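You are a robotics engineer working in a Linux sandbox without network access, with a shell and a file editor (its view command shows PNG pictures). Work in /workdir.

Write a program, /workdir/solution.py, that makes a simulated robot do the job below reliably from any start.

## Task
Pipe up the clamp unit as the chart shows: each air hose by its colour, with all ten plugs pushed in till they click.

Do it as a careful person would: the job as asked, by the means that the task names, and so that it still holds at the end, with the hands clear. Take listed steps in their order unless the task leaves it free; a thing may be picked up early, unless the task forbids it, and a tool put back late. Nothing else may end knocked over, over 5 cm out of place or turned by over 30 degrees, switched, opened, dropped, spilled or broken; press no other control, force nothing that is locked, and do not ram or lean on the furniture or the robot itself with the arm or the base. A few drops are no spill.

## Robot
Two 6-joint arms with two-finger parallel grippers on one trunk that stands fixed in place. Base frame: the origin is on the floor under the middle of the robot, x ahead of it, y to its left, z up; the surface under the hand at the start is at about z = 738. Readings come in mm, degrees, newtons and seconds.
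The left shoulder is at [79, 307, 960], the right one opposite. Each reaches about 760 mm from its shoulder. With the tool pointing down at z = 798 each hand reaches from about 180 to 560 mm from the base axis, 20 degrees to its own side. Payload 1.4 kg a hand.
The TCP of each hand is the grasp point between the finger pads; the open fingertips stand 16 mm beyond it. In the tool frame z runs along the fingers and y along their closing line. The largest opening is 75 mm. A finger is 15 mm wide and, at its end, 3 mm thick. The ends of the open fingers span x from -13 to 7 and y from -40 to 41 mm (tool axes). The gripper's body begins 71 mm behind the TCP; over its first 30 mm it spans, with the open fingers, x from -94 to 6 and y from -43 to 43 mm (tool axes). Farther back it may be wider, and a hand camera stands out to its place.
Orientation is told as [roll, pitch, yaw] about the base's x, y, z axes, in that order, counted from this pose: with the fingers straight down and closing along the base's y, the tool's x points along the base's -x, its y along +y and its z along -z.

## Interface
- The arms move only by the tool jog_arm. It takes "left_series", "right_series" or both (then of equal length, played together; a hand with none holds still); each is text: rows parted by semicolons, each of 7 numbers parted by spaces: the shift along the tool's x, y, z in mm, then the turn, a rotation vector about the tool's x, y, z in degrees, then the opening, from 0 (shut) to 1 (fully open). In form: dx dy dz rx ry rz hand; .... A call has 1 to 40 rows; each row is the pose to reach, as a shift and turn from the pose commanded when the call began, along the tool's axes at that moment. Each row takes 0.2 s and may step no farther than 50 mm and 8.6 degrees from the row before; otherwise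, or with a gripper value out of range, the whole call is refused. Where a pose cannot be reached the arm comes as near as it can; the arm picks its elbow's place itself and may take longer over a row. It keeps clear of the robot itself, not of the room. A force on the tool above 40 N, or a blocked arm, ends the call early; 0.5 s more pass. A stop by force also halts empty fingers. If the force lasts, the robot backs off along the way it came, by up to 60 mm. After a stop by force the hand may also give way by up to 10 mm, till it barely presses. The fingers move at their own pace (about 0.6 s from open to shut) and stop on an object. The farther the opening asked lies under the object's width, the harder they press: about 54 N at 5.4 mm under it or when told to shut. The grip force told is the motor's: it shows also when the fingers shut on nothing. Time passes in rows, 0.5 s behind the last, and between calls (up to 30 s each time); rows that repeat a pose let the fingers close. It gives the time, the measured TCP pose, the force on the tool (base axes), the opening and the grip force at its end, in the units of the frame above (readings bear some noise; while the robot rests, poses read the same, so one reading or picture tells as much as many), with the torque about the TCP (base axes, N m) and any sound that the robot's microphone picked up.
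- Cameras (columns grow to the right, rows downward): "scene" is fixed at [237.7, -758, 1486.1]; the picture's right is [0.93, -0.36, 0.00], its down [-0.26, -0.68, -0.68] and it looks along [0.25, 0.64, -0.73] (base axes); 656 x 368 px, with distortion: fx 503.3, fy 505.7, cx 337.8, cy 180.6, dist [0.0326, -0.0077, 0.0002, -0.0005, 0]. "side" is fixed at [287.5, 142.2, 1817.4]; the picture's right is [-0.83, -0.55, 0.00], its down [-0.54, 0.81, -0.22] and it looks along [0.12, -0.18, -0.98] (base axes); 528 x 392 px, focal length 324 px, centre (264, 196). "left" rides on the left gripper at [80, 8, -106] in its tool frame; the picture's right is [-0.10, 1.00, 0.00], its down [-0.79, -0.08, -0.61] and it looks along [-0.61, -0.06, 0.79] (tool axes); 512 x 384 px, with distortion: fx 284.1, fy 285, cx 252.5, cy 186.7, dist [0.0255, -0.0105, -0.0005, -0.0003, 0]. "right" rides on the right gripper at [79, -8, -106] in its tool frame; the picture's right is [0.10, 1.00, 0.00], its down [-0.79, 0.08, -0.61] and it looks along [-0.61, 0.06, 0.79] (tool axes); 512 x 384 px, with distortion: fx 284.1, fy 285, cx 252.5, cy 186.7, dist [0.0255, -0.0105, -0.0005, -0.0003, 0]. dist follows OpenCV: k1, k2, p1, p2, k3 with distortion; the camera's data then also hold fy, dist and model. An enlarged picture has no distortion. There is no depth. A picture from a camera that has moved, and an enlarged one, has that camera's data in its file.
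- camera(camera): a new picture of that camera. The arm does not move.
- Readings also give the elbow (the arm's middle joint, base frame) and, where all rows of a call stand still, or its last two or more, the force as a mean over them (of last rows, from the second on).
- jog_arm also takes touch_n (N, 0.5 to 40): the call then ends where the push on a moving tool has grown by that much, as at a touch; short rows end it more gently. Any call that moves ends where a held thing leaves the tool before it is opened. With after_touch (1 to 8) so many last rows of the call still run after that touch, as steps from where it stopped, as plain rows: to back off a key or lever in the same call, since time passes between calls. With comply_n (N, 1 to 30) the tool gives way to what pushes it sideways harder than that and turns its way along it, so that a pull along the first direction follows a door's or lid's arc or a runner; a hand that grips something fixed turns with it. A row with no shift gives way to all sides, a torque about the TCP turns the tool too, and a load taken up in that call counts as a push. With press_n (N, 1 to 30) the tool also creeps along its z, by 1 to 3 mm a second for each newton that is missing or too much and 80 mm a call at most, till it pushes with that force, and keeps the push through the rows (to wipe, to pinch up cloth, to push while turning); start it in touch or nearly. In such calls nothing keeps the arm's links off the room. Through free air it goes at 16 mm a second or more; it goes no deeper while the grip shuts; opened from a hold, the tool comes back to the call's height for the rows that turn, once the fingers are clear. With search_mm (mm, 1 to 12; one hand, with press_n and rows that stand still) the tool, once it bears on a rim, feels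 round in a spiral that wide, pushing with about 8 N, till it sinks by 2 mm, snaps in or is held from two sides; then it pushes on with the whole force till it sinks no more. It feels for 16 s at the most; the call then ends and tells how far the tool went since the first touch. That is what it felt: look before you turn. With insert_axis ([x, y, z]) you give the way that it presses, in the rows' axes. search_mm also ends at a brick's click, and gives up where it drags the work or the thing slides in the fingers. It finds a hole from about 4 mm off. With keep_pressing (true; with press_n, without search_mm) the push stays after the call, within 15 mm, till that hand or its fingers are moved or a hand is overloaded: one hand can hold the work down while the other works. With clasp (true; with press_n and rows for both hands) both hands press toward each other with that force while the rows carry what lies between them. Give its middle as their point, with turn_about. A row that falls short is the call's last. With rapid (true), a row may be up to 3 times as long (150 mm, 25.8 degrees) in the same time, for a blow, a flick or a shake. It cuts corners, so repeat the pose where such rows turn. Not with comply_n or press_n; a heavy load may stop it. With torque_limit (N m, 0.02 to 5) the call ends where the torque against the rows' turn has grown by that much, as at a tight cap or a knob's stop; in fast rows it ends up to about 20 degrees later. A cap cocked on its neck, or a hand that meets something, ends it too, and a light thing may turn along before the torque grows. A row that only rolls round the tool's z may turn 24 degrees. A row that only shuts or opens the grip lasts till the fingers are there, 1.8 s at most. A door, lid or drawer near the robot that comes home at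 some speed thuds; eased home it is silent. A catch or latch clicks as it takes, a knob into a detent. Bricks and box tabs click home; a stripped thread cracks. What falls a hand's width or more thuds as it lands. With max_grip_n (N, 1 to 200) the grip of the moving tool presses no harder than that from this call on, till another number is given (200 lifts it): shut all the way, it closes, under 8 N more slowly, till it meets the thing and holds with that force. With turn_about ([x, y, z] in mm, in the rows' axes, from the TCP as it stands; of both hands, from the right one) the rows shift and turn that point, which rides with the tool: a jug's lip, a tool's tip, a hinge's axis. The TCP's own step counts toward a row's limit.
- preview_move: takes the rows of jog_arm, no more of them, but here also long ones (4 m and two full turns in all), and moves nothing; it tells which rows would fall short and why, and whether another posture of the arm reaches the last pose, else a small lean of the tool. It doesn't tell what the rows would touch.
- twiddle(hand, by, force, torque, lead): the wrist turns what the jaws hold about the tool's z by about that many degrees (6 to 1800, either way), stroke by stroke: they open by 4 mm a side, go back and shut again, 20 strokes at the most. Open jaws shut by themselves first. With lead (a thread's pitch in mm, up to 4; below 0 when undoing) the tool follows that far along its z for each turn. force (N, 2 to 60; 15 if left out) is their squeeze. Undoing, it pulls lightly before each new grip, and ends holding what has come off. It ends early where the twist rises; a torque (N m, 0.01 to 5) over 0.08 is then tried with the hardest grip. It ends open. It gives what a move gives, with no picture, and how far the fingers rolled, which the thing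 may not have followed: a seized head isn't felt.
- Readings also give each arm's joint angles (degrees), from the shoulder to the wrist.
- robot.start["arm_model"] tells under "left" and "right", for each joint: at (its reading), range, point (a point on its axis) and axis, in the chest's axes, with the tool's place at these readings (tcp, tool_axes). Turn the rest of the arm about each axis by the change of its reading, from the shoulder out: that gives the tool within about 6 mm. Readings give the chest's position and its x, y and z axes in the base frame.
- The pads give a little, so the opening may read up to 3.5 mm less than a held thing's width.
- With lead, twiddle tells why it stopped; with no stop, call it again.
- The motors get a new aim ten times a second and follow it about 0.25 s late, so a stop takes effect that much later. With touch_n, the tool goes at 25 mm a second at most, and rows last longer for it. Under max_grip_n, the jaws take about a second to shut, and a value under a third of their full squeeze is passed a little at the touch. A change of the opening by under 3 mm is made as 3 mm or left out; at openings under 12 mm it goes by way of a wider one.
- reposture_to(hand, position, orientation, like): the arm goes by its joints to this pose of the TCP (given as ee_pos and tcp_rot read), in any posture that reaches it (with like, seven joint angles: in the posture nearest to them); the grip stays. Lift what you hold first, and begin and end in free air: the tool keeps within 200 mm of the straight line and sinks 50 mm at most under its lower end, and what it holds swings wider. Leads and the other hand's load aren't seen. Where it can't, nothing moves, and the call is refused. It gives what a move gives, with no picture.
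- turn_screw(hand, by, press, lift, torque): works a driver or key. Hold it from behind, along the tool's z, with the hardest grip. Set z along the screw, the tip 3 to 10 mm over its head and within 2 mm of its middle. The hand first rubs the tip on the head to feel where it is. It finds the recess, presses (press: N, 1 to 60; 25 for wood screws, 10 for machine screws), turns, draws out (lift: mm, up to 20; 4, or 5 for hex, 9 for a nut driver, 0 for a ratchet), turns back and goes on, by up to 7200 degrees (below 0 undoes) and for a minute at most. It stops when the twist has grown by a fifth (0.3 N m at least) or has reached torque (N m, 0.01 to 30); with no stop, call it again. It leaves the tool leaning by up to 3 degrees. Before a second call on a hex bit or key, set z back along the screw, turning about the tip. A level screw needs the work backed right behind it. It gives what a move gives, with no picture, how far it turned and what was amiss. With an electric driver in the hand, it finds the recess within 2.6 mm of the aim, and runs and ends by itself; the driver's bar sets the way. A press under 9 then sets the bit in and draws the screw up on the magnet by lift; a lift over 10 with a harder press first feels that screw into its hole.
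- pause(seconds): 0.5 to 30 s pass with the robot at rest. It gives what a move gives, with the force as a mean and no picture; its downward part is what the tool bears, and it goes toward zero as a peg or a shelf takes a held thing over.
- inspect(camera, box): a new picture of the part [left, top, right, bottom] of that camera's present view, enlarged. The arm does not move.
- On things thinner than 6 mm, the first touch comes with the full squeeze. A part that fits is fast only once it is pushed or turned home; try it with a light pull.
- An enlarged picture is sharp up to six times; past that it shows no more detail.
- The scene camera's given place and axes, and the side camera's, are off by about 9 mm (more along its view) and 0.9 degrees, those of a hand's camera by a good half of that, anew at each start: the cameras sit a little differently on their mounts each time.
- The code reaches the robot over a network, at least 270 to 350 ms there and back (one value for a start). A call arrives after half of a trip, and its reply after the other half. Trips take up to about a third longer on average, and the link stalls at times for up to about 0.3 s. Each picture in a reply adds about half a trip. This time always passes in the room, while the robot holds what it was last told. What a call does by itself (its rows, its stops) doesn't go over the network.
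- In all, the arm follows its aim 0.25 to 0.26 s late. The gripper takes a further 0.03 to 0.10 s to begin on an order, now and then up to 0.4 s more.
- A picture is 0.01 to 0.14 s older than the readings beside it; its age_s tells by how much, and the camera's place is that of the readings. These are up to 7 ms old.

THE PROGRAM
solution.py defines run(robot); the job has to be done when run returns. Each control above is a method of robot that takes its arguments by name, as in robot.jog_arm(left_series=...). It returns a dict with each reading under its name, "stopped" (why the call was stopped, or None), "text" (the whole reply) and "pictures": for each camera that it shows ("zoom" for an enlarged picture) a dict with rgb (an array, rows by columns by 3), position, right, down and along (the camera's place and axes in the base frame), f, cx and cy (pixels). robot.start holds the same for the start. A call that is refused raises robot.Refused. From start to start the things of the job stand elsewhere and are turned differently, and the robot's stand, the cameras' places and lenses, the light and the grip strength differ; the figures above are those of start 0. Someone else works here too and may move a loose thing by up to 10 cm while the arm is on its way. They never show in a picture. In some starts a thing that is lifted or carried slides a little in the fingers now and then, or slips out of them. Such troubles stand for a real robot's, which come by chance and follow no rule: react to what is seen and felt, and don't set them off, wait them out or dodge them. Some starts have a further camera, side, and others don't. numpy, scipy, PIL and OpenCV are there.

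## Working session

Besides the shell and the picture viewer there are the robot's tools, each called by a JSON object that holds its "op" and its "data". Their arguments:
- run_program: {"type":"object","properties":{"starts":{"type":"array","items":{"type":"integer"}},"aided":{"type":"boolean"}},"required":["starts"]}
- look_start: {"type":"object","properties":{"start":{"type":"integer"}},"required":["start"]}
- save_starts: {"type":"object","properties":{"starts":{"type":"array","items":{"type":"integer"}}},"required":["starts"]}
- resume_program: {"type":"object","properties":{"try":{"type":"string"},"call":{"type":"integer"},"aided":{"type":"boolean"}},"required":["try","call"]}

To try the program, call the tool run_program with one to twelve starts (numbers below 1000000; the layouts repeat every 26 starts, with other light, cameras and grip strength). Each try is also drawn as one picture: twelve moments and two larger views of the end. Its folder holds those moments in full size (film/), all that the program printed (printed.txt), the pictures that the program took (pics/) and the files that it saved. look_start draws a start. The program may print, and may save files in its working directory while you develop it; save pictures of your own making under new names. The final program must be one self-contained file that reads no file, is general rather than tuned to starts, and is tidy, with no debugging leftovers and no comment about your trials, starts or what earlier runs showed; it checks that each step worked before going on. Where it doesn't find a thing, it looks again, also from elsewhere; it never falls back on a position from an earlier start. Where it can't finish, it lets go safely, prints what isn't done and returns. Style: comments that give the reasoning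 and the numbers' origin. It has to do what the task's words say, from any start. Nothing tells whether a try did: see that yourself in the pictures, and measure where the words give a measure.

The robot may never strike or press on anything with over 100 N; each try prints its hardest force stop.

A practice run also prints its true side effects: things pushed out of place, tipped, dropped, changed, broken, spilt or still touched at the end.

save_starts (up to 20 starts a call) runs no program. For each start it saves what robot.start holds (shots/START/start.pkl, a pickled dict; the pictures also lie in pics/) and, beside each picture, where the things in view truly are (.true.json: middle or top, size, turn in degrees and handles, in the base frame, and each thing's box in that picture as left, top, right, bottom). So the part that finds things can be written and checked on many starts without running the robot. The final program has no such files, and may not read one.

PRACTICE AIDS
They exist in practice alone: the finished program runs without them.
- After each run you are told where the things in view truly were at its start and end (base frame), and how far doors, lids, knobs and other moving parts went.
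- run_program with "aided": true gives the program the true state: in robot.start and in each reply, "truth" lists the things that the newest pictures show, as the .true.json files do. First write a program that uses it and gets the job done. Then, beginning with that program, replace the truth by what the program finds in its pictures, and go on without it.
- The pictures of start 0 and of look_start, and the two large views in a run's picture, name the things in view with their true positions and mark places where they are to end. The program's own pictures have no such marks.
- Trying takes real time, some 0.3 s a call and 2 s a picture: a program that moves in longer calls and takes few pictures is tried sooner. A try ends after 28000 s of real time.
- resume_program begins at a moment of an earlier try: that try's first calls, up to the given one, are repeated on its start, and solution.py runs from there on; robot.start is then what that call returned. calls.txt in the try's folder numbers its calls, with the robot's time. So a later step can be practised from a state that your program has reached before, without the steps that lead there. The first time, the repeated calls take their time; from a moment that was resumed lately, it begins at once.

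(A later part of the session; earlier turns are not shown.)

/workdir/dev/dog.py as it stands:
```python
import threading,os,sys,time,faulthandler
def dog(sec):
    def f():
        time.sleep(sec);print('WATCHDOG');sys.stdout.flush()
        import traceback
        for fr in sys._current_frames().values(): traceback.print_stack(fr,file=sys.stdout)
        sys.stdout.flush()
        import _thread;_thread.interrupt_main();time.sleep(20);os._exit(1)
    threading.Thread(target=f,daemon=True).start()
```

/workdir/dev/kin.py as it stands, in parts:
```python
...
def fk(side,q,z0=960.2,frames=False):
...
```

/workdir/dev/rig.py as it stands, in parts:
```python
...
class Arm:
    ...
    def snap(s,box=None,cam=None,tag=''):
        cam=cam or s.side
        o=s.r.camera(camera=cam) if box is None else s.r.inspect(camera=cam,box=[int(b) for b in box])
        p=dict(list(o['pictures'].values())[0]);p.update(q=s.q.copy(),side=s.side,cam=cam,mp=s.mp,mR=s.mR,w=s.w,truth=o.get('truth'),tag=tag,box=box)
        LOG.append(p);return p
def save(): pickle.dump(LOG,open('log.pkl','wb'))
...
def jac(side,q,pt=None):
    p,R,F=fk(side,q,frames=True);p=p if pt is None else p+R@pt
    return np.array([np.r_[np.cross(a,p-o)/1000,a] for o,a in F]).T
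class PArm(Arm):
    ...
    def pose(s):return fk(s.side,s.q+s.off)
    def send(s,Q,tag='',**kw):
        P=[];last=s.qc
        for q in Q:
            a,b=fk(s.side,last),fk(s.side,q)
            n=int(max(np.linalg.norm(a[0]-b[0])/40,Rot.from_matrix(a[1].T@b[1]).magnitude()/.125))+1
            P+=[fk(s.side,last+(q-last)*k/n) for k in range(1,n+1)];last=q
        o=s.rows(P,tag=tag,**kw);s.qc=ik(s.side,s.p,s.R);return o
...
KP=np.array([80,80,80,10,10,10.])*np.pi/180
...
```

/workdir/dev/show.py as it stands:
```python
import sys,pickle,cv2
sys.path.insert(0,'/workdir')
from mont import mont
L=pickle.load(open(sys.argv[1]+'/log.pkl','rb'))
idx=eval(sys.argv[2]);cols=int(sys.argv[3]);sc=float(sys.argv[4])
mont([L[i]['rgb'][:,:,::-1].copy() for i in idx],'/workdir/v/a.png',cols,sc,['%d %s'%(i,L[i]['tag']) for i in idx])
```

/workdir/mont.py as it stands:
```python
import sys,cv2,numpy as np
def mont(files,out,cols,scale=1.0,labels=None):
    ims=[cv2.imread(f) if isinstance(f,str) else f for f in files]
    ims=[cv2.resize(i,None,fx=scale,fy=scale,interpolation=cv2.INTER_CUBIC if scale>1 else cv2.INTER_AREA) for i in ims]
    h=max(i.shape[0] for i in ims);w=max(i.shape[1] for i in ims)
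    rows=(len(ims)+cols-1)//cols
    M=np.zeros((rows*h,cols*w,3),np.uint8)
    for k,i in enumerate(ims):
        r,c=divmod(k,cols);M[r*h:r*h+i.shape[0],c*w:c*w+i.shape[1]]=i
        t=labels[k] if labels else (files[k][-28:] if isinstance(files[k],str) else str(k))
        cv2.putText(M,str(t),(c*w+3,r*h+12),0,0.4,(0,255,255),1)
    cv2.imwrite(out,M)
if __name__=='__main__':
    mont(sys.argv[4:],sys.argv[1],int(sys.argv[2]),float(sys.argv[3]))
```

View /workdir/v/a.png

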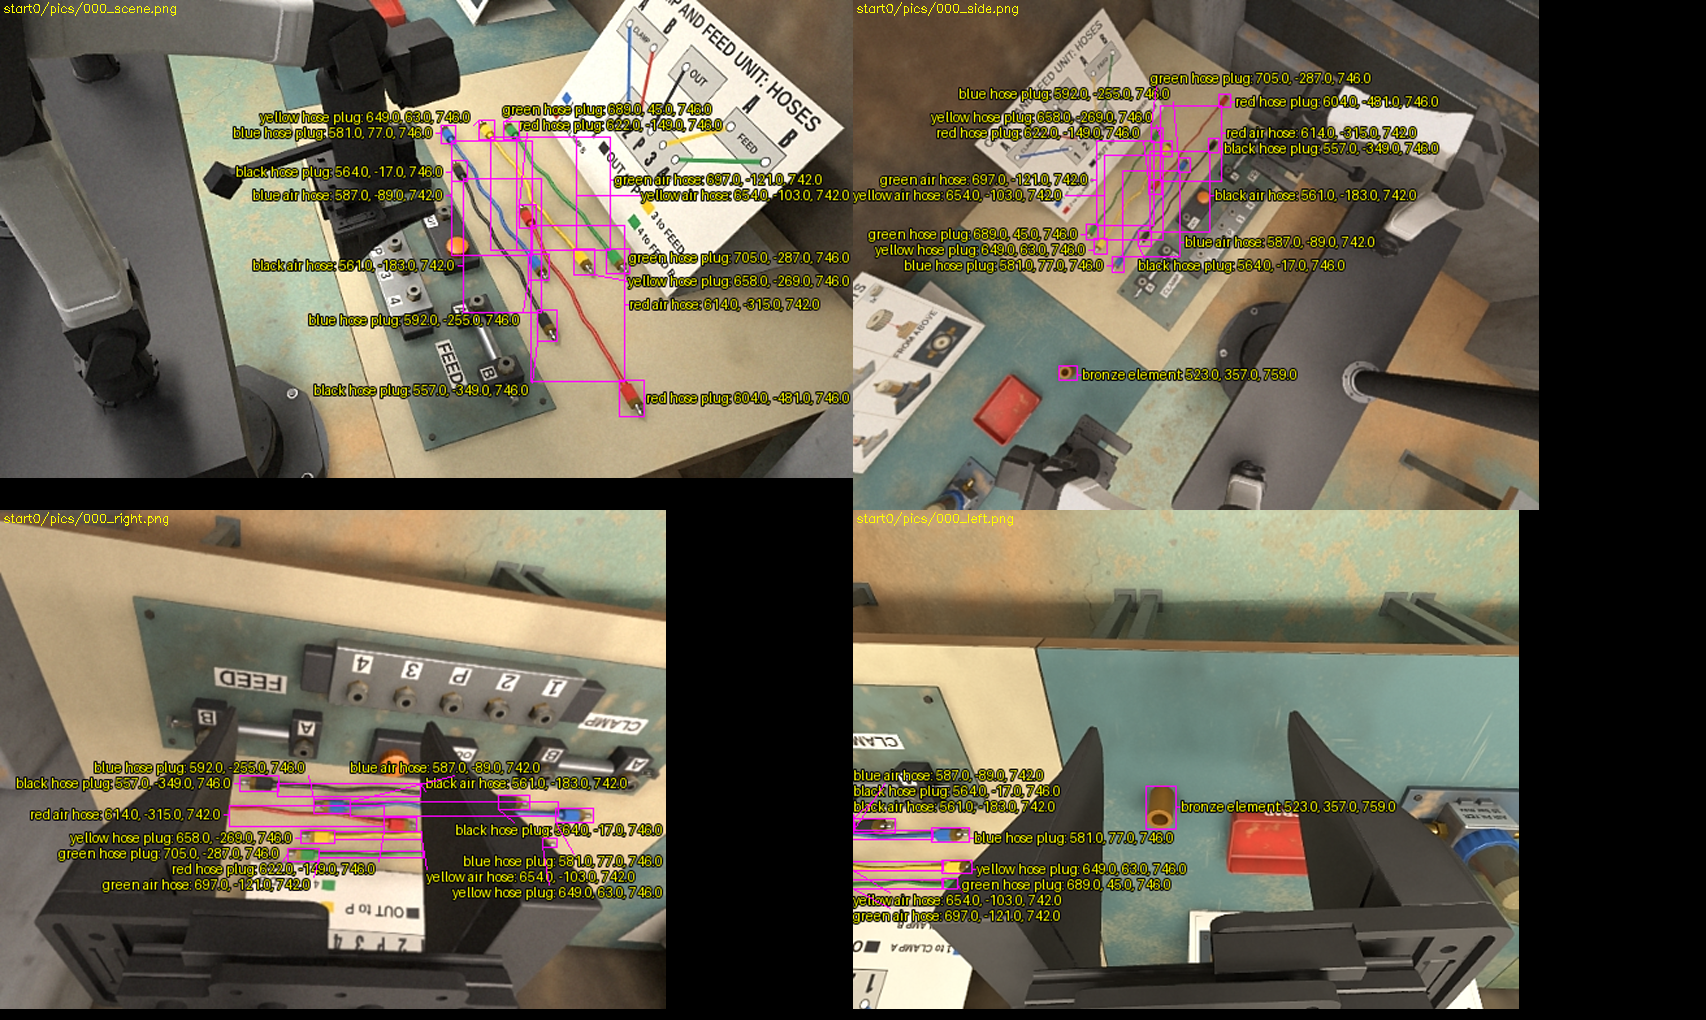

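{"op": "run_program", "data": {"starts": [0], "aided": true}}

```text
start 0: the program ran to its end; ended at 64 s after 38 calls; force stops 0; side effects: none; picture: runs/012_start0/film.png
truly, at the start (base frame, mm): black air hose middle [561.0, -183.0, 742.0]; black hose plug middle [564.0, -17.0, 746.0], turned -11.0 degrees; black hose plug middle [557.0, -349.0, 746.0], turned -14.0 degrees; blue air hose middle [587.0, -89.0, 742.0]; blue hose plug middle [581.0, 77.0, 746.0], turned -7.0 degrees; blue hose plug middle [592.0, -255.0, 746.0], turned -8.0 degrees; red air hose middle [614.0, -315.0, 742.0]; red hose plug middle [622.0, -149.0, 746.0], turned -13.0 degrees; red hose plug middle [604.0, -481.0, 746.0], turned -14.0 degrees; yellow air hose middle [654.0, -103.0, 742.0]; yellow hose plug middle [649.0, 63.0, 746.0], turned -4.0 degrees; yellow hose plug middle [658.0, -269.0, 746.0], turned -7.0 degrees; green air hose middle [697.0, -121.0, 742.0]; green hose plug middle [689.0, 45.0, 746.0], turned -7.0 degrees; green hose plug middle [705.0, -287.0, 746.0], turned -11.0 degrees; bronze element middle [523.0, 357.0, 759.0], turned -93.0 degrees
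truly, at the end (base frame, mm): black air hose middle [529.0, -221.0, 848.0]; black hose plug middle [580.0, -123.0, 757.0], turned -69.0 degrees; black hose plug middle [477.0, -292.0, 786.0], turned -177.0 degrees; blue air hose middle [587.0, -89.0, 742.0]; blue hose plug middle [581.0, 77.0, 746.0], turned 2.0 degrees; blue hose plug middle [592.0, -255.0, 746.0], turned 2.0 degrees; red air hose middle [614.0, -315.0, 742.0]; red hose plug middle [622.0, -149.0, 746.0], turned -13.0 degrees; red hose plug middle [604.0, -481.0, 746.0], turned -14.0 degrees; yellow air hose middle [654.0, -103.0, 742.0]; yellow hose plug middle [649.0, 63.0, 746.0], turned -4.0 degrees; yellow hose plug middle [658.0, -269.0, 746.0], turned -7.0 degrees; green air hose middle [697.0, -121.0, 742.0]; green hose plug middle [689.0, 45.0, 746.0], turned -7.0 degrees; green hose plug middle [705.0, -287.0, 746.0], turned -11.0 degrees; bronze element middle [523.0, 357.0, 759.0], turned -93.0 degrees
  0.1 -0.1] F [-2.8  0.1  2.9] w 17.1 54.0 
  G [ 489.3 -281.8  798.4]
TRUTH [([580.0, -123.0, 757.0], 27, -69.0), ([478.0, -292.0, 794.0], 3, -177.0)]
push0 39.6 cmd [ 476.4 -290.7  786.1] err [-4.9 -0.9  7.2] dq [-0.1 -2.7  0.7  2.6  0.1 -0.1] F [-8.6 -0.6 12.5] w 17.1 54.3 
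  G [ 489.2 -281.1  798.4]
TRUTH [([580.0, -123.0, 757.0], 27, -69.0), ([478.0, -292.0, 794.0], 3, -177.0)]
push4 41.7 cmd [ 453.4 -291.2  762.9] err [17.3 -0.2 29.6] dq [ 0.  -3.8 -0.1 -1.5  0.2 -0.1] F [-9.4 -0.8 16.2] w 17.1 53.7 
  G [ 488.4 -280.8  797.3]
TRUTH [([580.0, -123.0, 757.0], 27, -69.0), ([478.0, -292.0, 794.0], 3, -177.0)]
push8 44.0 cmd [ 428.5 -291.7  742. ] err [41.5 -0.2 49.5] dq [-0.1 -4.8 -0.8 -5.8 -0.  -0. ] F [-10.9   0.   20.7] w 17.1 53.9 
  G [ 487.9 -281.3  796.5]
TRUTH [([580.0, -123.0, 757.0], 27, -69.0), ([478.0, -292.0, 793.0], 3, -177.0)]
push12 46.2 cmd [ 401.9 -292.2  723.7] err [66.2  1.4 60.1] dq [  0.1  -4.6  -1.7 -10.4   0.1   0. ] F [-6.  -1.2 17.6] w 17.1 53.7 
  G [ 486.  -280.3  788.6]
TRUTH [([580.0, -123.0, 757.0], 27, -69.0), ([477.0, -292.0, 787.0], 4, -177.0)]
push16 48.5 cmd [ 374.  -292.7  708.1] err [92.9  0.7 74.1] dq [ -0.1  -5.5  -2.3 -14.9   0.    0. ] F [-6.5 -0.2 21.3] w 17.1 54.2 
  G [ 484.7 -281.7  786.9]
TRUTH [([580.0, -123.0, 757.0], 27, -69.0), ([477.0, -292.0, 787.0], 3, -177.0)]
push20 50.7 cmd [ 344.9 -293.3  695.4] err [117.4   2.4  81.8] dq [  0.1  -6.3  -2.8 -18.9  -0.    0. ] F [-5.6 -0.9 21.3] w 17.1 54.2 
  G [ 480.1 -280.9  781.3]
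TRUTH [([580.0, -123.0, 757.0], 27, -69.0), ([477.0, -292.0, 787.0], 3, -177.0)]
push25 53.0 cmd [ 307.5 -294.   683.6] err [153.2   3.   91.6] dq [  0.1  -7.5  -3.7 -23.9  -0.1   0.1] F [-5.8 -0.2 27.3] w 17.1 53.6 
  G [ 478.7 -281.   779.2]
TRUTH [([580.0, -123.0, 757.0], 27, -69.0), ([477.0, -292.0, 786.0], 3, -177.0)]
 55.8 cmd [ 460.7 -291.1  775.2] err [ 9.5 -0.1  9.7] dq [ 0.  -0.4 -0.2 -2.   0.1 -0. ] F [-1.  -0.4  3.5] w 17.1 53.7 
 57.2 cmd [ 460.7 -291.1  775.2] err [ 7.5 -0.1  7.6] dq [-0.  -0.4 -0.2 -1.4  0.1 -0. ] F [ 0.8 -1.3  1. ] w 30.0 0.0 
  G [ 486.  -281.   787.9]
TRUTH [([580.0, -123.0, 757.0], 28, -69.0), ([477.0, -292.0, 786.0], 2, -177.0)]
fol 60.4 cmd [ 439.1 -291.8  820.5] err [5.8 0.  0.1] dq [-0.   1.1 -0.8 -0.9 -0.   0. ] F [ 3.3  0.  -2.9] w 30.0 0.0 
fol 63.2 cmd [ 396.7 -292.6  903.3] err [-2.6 -0.5 -5.9] dq [-0.   0.6  0.6 -0.5  0.   0.1] F [-0.2  0.3 -2.9] w 30.0 0.0 
TRUTH [([580.0, -123.0, 757.0], 28, -69.0), ([477.0, -292.0, 786.0], 2, -177.0)]
```

```bash
cd /workdir && cat runs/012_start0/printed.txt | cut -c1-200 | head -40; grep -i -n "click\|sound" -r runs/012_start0/*.txt; python3 dev/show.py runs/012_start0 "list(range(1,len(L)))" 4 0.8
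```

```text
fol 3.8 cmd [ 557.7 -341.9  805.5] err [ 1.1 -1.5 -0.3] dq [-0.6 -0.1 -0.6 -0.3 -1.4  0.8] F [-1.2 -0.1  1.1] w 31.4 0.1 
sh 7.5 cmd [ 557.2 -343.1  771.1] err [-2.2  0.7 -3.7] dq [-0.  -0.3  1.3 -0.8 -0.5  0. ] F [-4.6 -0.6  0.6] w 31.4 0.0 
  G [ 566.5 -330.9  753.6]
TRUTH [([564.0, -17.0, 746.0], 90, -11.0), ([557.0, -349.0, 746.0], 90, -14.0)]
sh 12.3 cmd [ 557.2 -343.1  756.1] err [1.4 1.6 3.8] dq [ 0.1 -0.5 -0.1  0.2 -0.3  0.1] F [ 0.2 -0.7  0.7] w 31.4 0.0 
  G [ 570.5 -329.7  746.7]
TRUTH [([564.0, -17.0, 746.0], 90, -11.0), ([557.0, -349.0, 746.0], 90, -14.0)]
shut 14.3 cmd [ 557.2 -343.1  756.1] err [1.  1.4 4. ] dq [ 0.1 -0.6  0.   0.3 -0.3  0. ] F [-8.  -1.6  0.8] w 17.1 53.9 
  G [ 569.9 -329.9  746.9]
TRUTH [([564.0, -17.0, 746.0], 90, -1.0), ([559.0, -349.0, 746.0], 90, -8.0)]
fol 16.3 cmd [ 561.6 -346.7  799.1] err [ -6.8   2.7 -22.4] dq [ 0.2  2.4  0.1 -0.4 -0.9 -0. ] F [ 3.3  0.9 -2.7] w 17.1 53.5 
fol 18.8 cmd [ 488.7 -338.5  860. ] err [-0.6 -1.8 -8.4] dq [-0.2  1.9 -1.2  0.9 -0.1 -0.5] F [ 8.2  0.9 -1.7] w 17.1 54.0 
fol 23.5 cmd [ 470.9 -290.6  858.2] err [-5.2 -2.1 -9.5] dq [ 0.2  0.8 -0.3  1.8  0.9 -1.2] F [ 4.6  0.7 -1.7] w 17.1 53.7 
sh 28.5 cmd [ 471.  -291.   804.8] err [-5.4 -0.2 -6.3] dq [ 0.1  0.5  0.6  0.1  0.3 -0. ] F [ 0.   0.1 -1.5] w 17.1 53.9 
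  G [ 483.3 -280.9  803.3]
TRUTH [([580.0, -123.0, 757.0], 27, -69.0), ([472.0, -292.0, 798.0], 3, -177.0)]
[-5.4 -0.4 -6.5]
sh 33.3 cmd [ 476.4 -290.7  803.3] err [-5.8 -1.6 -6.9] dq [-0.2  0.5  0.5  0.3  0.1 -0. ] F [-0.1 -0.1 -2.8] w 17.1 53.8 
  G [ 488.7 -281.9  801.3]
TRUTH [([580.0, -123.0, 757.0], 28, -69.0), ([477.0, -292.0, 796.0], 3, -177.0)]
sh 37.4 cmd [ 476.4 -290.7  795.2] err [-4.9 -1.5 -1.6] dq [-0.2 -0.6  0.4  1.2  0.1 -0.1] F [-2.8  0.1  2.9] w 17.1 54.0 
  G [ 489.3 -281.8  798.4]
TRUTH [([580.0, -123.0, 757.0], 27, -69.0), ([478.0, -292.0, 794.0], 3, -177.0)]
push0 39.6 cmd [ 476.4 -290.7  786.1] err [-4.9 -0.9  7.2] dq [-0.1 -2.7  0.7  2.6  0.1 -0.1] F [-8.6 -0.6 12.5] w 17.1 54.3 
  G [ 489.2 -281.1  798.4]
TRUTH [([580.0, -123.0, 757.0], 27, -69.0), ([478.0, -292.0, 794.0], 3, -177.0)]
push4 41.7 cmd [ 453.4 -291.2  762.9] err [17.3 -0.2 29.6] dq [ 0.  -3.8 -0.1 -1.5  0.2 -0.1] F [-9.4 -0.8 16.2] w 17.1 53.7 
  G [ 488.4 -280.8  797.3]
TRUTH [([580.0, -123.0, 757.0], 27, -69.0), ([478.0, -292.0, 794.0], 3, -177.0)]
push8 44.0 cmd [ 428.5 -291.7  742. ] err [41.5 -0.2 49.5] dq [-0.1 -4.8 -0.8 -5.8 -0.  -0. ] F [-10.9   0.   20.7] w 17.1 53.9 
  G [ 487.9 -281.3  796.5]
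TRUTH [([580.0, -123.0, 757.0], 27, -69.0), ([478.0, -292.0, 793.0], 3, -177.0)]
push12 46.2 cmd [ 401.9 -292.2  723.7] err [66.2  1.4 60.1] dq [  0.1  -4.6  -1.7 -10.4   0.1   0. ] F [-6.  -1.2 17.6] w 17.1 53.7 
  G [ 486.  -280.3  788.6]
TRUTH [([580.0, -123.0, 757.0], 27, -69.0), ([477.0, -292.0, 787.0], 4, -177.0)]
push16 48.5 cmd [ 374.  -292.7  708.1] err [92.9  0.7 74.1] dq [ -0.1  -5.5  -2.3 -14.9   0.    0. ] F [-6.5 -0.2 21.3] w 17.1 54.2 
  G [ 484.7 -281.7  786.9]
TRUTH [([580.0, -123.0, 757.0], 27, -69.0), ([477.0, -292.0, 787.0], 3, -177.0)]
push20 50.7 cmd [ 344.9 -293.3  695.4] err [117.4   2.4  81.8] dq [  0.1  -6.3  -2.8 -18.9  -0.    0. ] F [-5.6 -0.9 21.3] w 17.1 54.2 
  G [ 480.1 -280.9  781.3]
```

View /workdir/v/a.png

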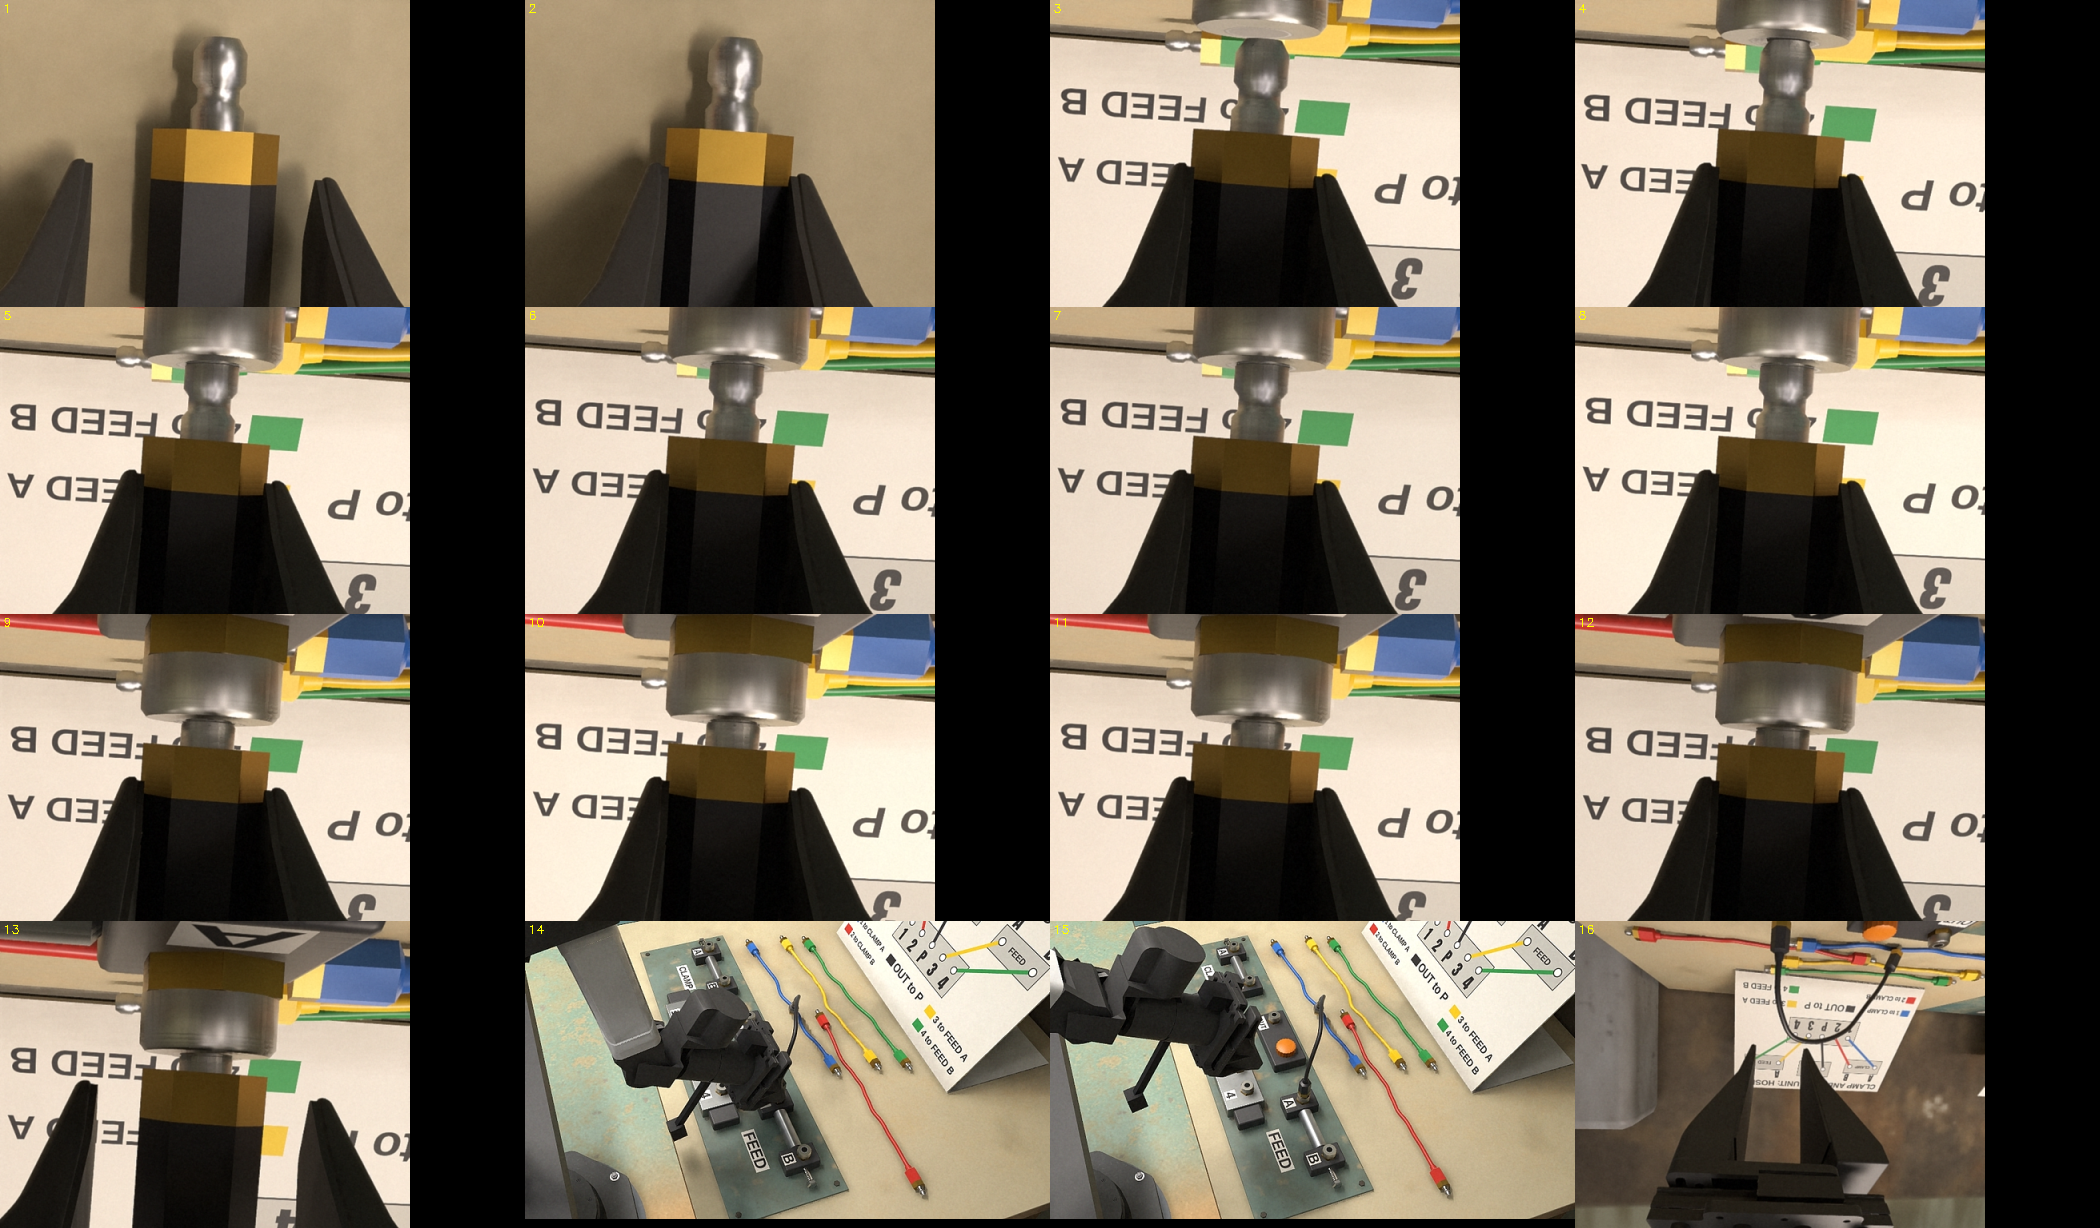

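```bash
cd /workdir && cut -c1-100 runs/012_start0/calls.txt | tail -14; cat > solution.py <<'E'
import sys;sys.path.insert(0,'/workdir/dev')
from rig import *
from dog import dog
def tr(p,c='black'):
    print('TRUTH',[(t['centre'],t['tilt'],t['yaw']) for t in p['truth'] if t['name']==c+' hose plug'])
def run(robot):
    dog(600)
    a=PArm(robot,'right',[1.72,-.09,.62,-3.62,.78,-.64])
    a.qc=a.q-[0,-.4,-.2,-1.4,.1,0];a.p,a.R=fk('right',a.qc)
    G=np.array([-3,0,11.5]);up=np.array([0,0,1.])
    def st():
        p,R=a.pose();print('  G',p+R@G,a.tq);tr(a.snap([200,110,313,195]))
    a.g=0;a.send([a.qc]*2,'shut');st()
    q=a.q.copy()
    for F in (8,16,22,26,30,34,38,42):
        dq=jac('right',q,G).T@[0,0,-F,0,0,0]/KP
        o=a.send([(a.qc+a.q+dq)/2,a.q+dq,a.q+dq,a.q+dq],'push%d'%F);st()
        if 'click' in o['text'] or o['stopped']:break
    print(o['text'])
    a.send([(a.q+a.qc)/2,a.q]);a.g=.4;a.send([a.qc]*2);st()
    save()
E
```

```text
25 48.5 s jog_arm
26 48.8 s inspect
27 50.7 s jog_arm
28 51.1 s inspect
29 53.0 s jog_arm
30 53.4 s inspect
31 55.8 s jog_arm
32 57.2 s jog_arm
33 57.6 s inspect
34 58.1 s inspect
35 60.4 s jog_arm
36 63.2 s jog_arm
37 63.6 s inspect
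38 64.1 s inspect
```

{"op": "resume_program", "data": {"try": "012_start0", "call": 32, "aided": true}}

```text
start 0: the program ran to its end; ended at 80 s after 21 calls; force stops 0; side effects: none; picture: runs/013_start0/film.png
truly, at the start (base frame, mm): black air hose middle [561.0, -183.0, 742.0]; black hose plug middle [564.0, -17.0, 746.0], turned -11.0 degrees; black hose plug middle [557.0, -349.0, 746.0], turned -14.0 degrees; blue air hose middle [587.0, -89.0, 742.0]; blue hose plug middle [581.0, 77.0, 746.0], turned -7.0 degrees; blue hose plug middle [592.0, -255.0, 746.0], turned -8.0 degrees; red air hose middle [614.0, -315.0, 742.0]; red hose plug middle [622.0, -149.0, 746.0], turned -13.0 degrees; red hose plug middle [604.0, -481.0, 746.0], turned -14.0 degrees; yellow air hose middle [654.0, -103.0, 742.0]; yellow hose plug middle [649.0, 63.0, 746.0], turned -4.0 degrees; yellow hose plug middle [658.0, -269.0, 746.0], turned -7.0 degrees; green air hose middle [697.0, -121.0, 742.0]; green hose plug middle [689.0, 45.0, 746.0], turned -7.0 degrees; green hose plug middle [705.0, -287.0, 746.0], turned -11.0 degrees; bronze element middle [523.0, 357.0, 759.0], turned -93.0 degrees
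truly, at the end (base frame, mm): black air hose middle [540.0, -165.0, 743.0]; black hose plug middle [551.0, 1.0, 746.0], turned -93.0 degrees; black hose plug middle [537.0, -329.0, 749.0], turned -83.0 degrees; blue air hose middle [587.0, -89.0, 742.0]; blue hose plug middle [581.0, 77.0, 746.0], turned 2.0 degrees; blue hose plug middle [592.0, -255.0, 746.0], turned 1.0 degrees; red air hose middle [614.0, -315.0, 742.0]; red hose plug middle [622.0, -149.0, 746.0], turned -13.0 degrees; red hose plug middle [604.0, -481.0, 746.0], turned -14.0 degrees; yellow air hose middle [654.0, -103.0, 742.0]; yellow hose plug middle [649.0, 63.0, 746.0], turned -4.0 degrees; yellow hose plug middle [658.0, -269.0, 746.0], turned -7.0 degrees; green air hose middle [697.0, -121.0, 742.0]; green hose plug middle [689.0, 45.0, 746.0], turned -7.0 degrees; green hose plug middle [705.0, -287.0, 746.0], turned -11.0 degrees; bronze element middle [523.0, 357.0, 759.0], turned -93.0 degrees
 0.5 17.8] w 17.1 54.2 
  G [ 475.8 -282.   774.8] [-0.1 -0.5 -0.1]
TRUTH [([580.0, -123.0, 757.0], 27, -69.0), ([477.0, -292.0, 783.0], 2, -177.0)]
push30 69.1 cmd [ 250.4 -295.6  676.9] err [207.    4.   93.8] dq [  0.   -8.6  -5.9 -30.7  -0.3   0.1] F [ 4.5  0.3 18.8] w 17.1 53.6 
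  G [ 475.6 -281.8  774.6] [-0.1 -0.6 -0. ]
TRUTH [([580.0, -123.0, 757.0], 27, -69.0), ([477.0, -292.0, 783.0], 2, -177.0)]
push34 70.7 cmd [ 220.4 -296.   676.3] err [237.    4.4  94.4] dq [ -0.   -9.7  -6.7 -34.8  -0.4   0.1] F [ 4.3  0.2 19.7] w 17.1 53.8 
  G [ 475.6 -281.8  774.6] [-0.  -0.6  0. ]
TRUTH [([580.0, -123.0, 757.0], 27, -69.0), ([477.0, -292.0, 783.0], 2, -177.0)]
push38 72.3 cmd [ 191.1 -296.6  678.6] err [266.3   5.   92.1] dq [ -0.  -10.9  -7.5 -38.9  -0.4   0.1] F [ 3.1  0.  18.7] w 17.1 53.5 
  G [ 475.6 -281.8  774.6] [-0.  -0.7 -0. ]
TRUTH [([580.0, -123.0, 757.0], 28, -69.0), ([477.0, -292.0, 783.0], 2, -177.0)]
push42 74.0 cmd [ 162.5 -297.1  683.7] err [294.9   5.5  87. ] dq [  0.  -12.   -8.3 -43.   -0.5   0.1] F [ 3.2  0.2 20.5] w 17.1 53.7 
  G [ 475.6 -281.8  774.6] [ 0.  -0.7 -0. ]
TRUTH [([580.0, -123.0, 757.0], 28, -69.0), ([477.0, -292.0, 783.0], 2, -177.0)]
time_s: 74.0
left_ee_pos: [297.1, 402.5, 963.4]
left_tcp_rot: [0.3, 1.3, 0.9]
left_wrist_force: [0.4, 0.0, -0.7]
left_ft_torque: [-0.02, 0.0, 0.01]
left_grip_width: 75.0
left_grip_force: 0.1
left_joint angles: [-19.8, 7.1, 0.0, 101.0, 73.0, 90.7, -18.9]
left_elbow: [110.0, 317.9, 1222.1]
right_ee_pos: [457.4, -291.6, 770.7]
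right_tcp_rot: [1.4, -50.5, 0.2]
right_wrist_force: [3.2, 0.2, 20.5]
right_ft_torque: [0.0, -0.68, -0.01]
right_grip_width: 17.1
right_grip_force: 53.7
right_joint angles: [0.7, 28.6, 0.0, 143.3, -42.4, 89.0, 0.3]
right_elbow: [207.1, -298.0, 1191.9]
right hand out of reach, approached as far as the arm can: row 1 (row 1: the arm would meet the robot's body; short by 15.0 mm and 3.0 degrees)
right joints allow a turn about the tool's z of: [120.0, -130.0]
chest position: [-0.1, 0.3, 960.2]
chest axes: [[1.0, 0.0, 0.0003], [0.0, 1.0, -0.0002], [-0.0003, 0.0002, 1.0]]
 77.5 cmd [ 457.5 -291.8  770.9] err [46.6  0.6 91.2] dq [  0.   -7.4   1.9 -14.8   0.   -0.1] F [ 1.  -1.  -2.2] w 17.1 54.1 {'heard': 'pop'}
 79.0 cmd [ 457.5 -291.8  770.9] err [49.7  1.  97. ] dq [  0.1  -7.5   1.8 -16.2   0.1  -0. ] F [ 0.9 -0.3 -2.1] w 30.0 0.0 {'heard': 'thud'}
  G [ 522.  -279.5  878.9] [-0.   0.1  0. ]
TRUTH [([551.0, 1.0, 746.0], 92, -93.0), ([537.0, -329.0, 749.0], 99, -83.0)]
```

```bash
cd /workdir && head -24 runs/013_start0/printed.txt | cut -c1-220;  python3 dev/show.py runs/013_start0 "list(range(0,6))" 3 0.8
```

```text
shut 58.7 cmd [ 461.  -291.1  775.5] err [ 7.1 -0.1  7.2] dq [-0.  -0.4 -0.2 -1.4  0.   0. ] F [ 0.7 -0.2  0.4] w 17.1 54.2 
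  G [ 485.9 -280.8  787.8] [-0.1 -0.1  0. ]
TRUTH [([580.0, -123.0, 757.0], 28, -69.0), ([477.0, -292.0, 786.0], 2, -177.0)]
push8 60.9 cmd [ 420.7 -292.1  740.9] err [46.3  0.9 41. ] dq [ 0.  -2.3 -1.6 -7.8  0.   0. ] F [2.8 0.  2.5] w 17.1 53.9 
  G [ 484.8 -281.   786.7] [-0.  -0.2 -0.1]
TRUTH [([580.0, -123.0, 757.0], 28, -69.0), ([477.0, -292.0, 786.0], 2, -177.0)]
push16 63.1 cmd [ 365.5 -293.4  708.2] err [97.4  1.2 70.5] dq [ -0.1  -4.6  -2.9 -15.6  -0.2   0. ] F [ 1.8  0.1 10.9] w 17.1 54.3 
  G [ 480.9 -282.1  783.2] [ 0.1 -0.4  0. ]
TRUTH [([580.0, -123.0, 757.0], 28, -69.0), ([477.0, -292.0, 785.0], 2, -177.0)]
push22 65.3 cmd [ 317.3 -294.8  690.5] err [143.1   2.3  84.5] dq [ -0.1  -6.   -4.5 -21.7  -0.3   0.1] F [ 4.   0.8 14.1] w 17.1 53.9 {'heard': 'snap'}
  G [ 478.3 -282.5  779.1] [-0.1 -0.5 -0.1]
TRUTH [([580.0, -123.0, 757.0], 27, -69.0), ([477.0, -292.0, 783.0], 3, -177.0)]
push26 67.5 cmd [ 283.9 -295.4  682.2] err [173.7   3.4  88.6] dq [  0.1  -6.9  -5.1 -26.4  -0.3   0.1] F [ 4.7  0.5 17.8] w 17.1 54.2 
  G [ 475.8 -282.   774.8] [-0.1 -0.5 -0.1]
TRUTH [([580.0, -123.0, 757.0], 27, -69.0), ([477.0, -292.0, 783.0], 2, -177.0)]
push30 69.1 cmd [ 250.4 -295.6  676.9] err [207.    4.   93.8] dq [  0.   -8.6  -5.9 -30.7  -0.3   0.1] F [ 4.5  0.3 18.8] w 17.1 53.6 
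  G [ 475.6 -281.8  774.6] [-0.1 -0.6 -0. ]
TRUTH [([580.0, -123.0, 757.0], 27, -69.0), ([477.0, -292.0, 783.0], 2, -177.0)]
push34 70.7 cmd [ 220.4 -296.   676.3] err [237.    4.4  94.4] dq [ -0.   -9.7  -6.7 -34.8  -0.4   0.1] F [ 4.3  0.2 19.7] w 17.1 53.8 
  G [ 475.6 -281.8  774.6] [-0.  -0.6  0. ]
TRUTH [([580.0, -123.0, 757.0], 27, -69.0), ([477.0, -292.0, 783.0], 2, -177.0)]
push38 72.3 cmd [ 191.1 -296.6  678.6] err [266.3   5.   92.1] dq [ -0.  -10.9  -7.5 -38.9  -0.4   0.1] F [ 3.1  0.  18.7] w 17.1 53.5 
  G [ 475.6 -281.8  774.6] [-0.  -0.7 -0. ]
TRUTH [([580.0, -123.0, 757.0], 28, -69.0), ([477.0, -292.0, 783.0], 2, -177.0)]
```

View /workdir/v/a.png

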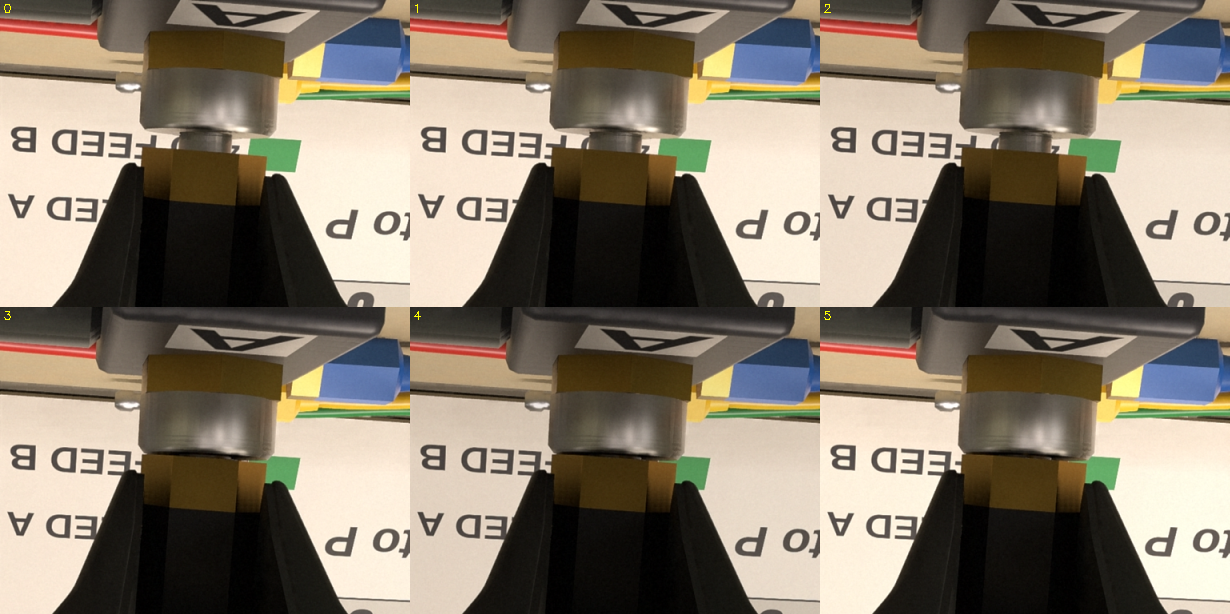

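```bash
cd /workdir
python3 - <<'E'
import pickle,sys
from mont import mont
I=[];N=[]
for k in range(26):
    st=pickle.load(open(f'shots/{k}/start.pkl','rb'))
    import json,numpy as np
    t=json.load(open([f'shots/{k}/pics/'+f for f in __import__('os').listdir(f'shots/{k}/pics') if f.endswith('side.true.json')][0]))
    t=t if isinstance(t,list) else t.get('things',t)
    y=np.mean([x['centre'][1] for x in t if 'plug' in x['name']])
    s='left' if y>0 else 'right'
    I.append(st['pictures'][s]['rgb'][:300,:,::-1].copy());N.append(f'{k} {s}')
mont(I,'v/a.png',5,0.75,N)
E
```

```text
(no output)
```

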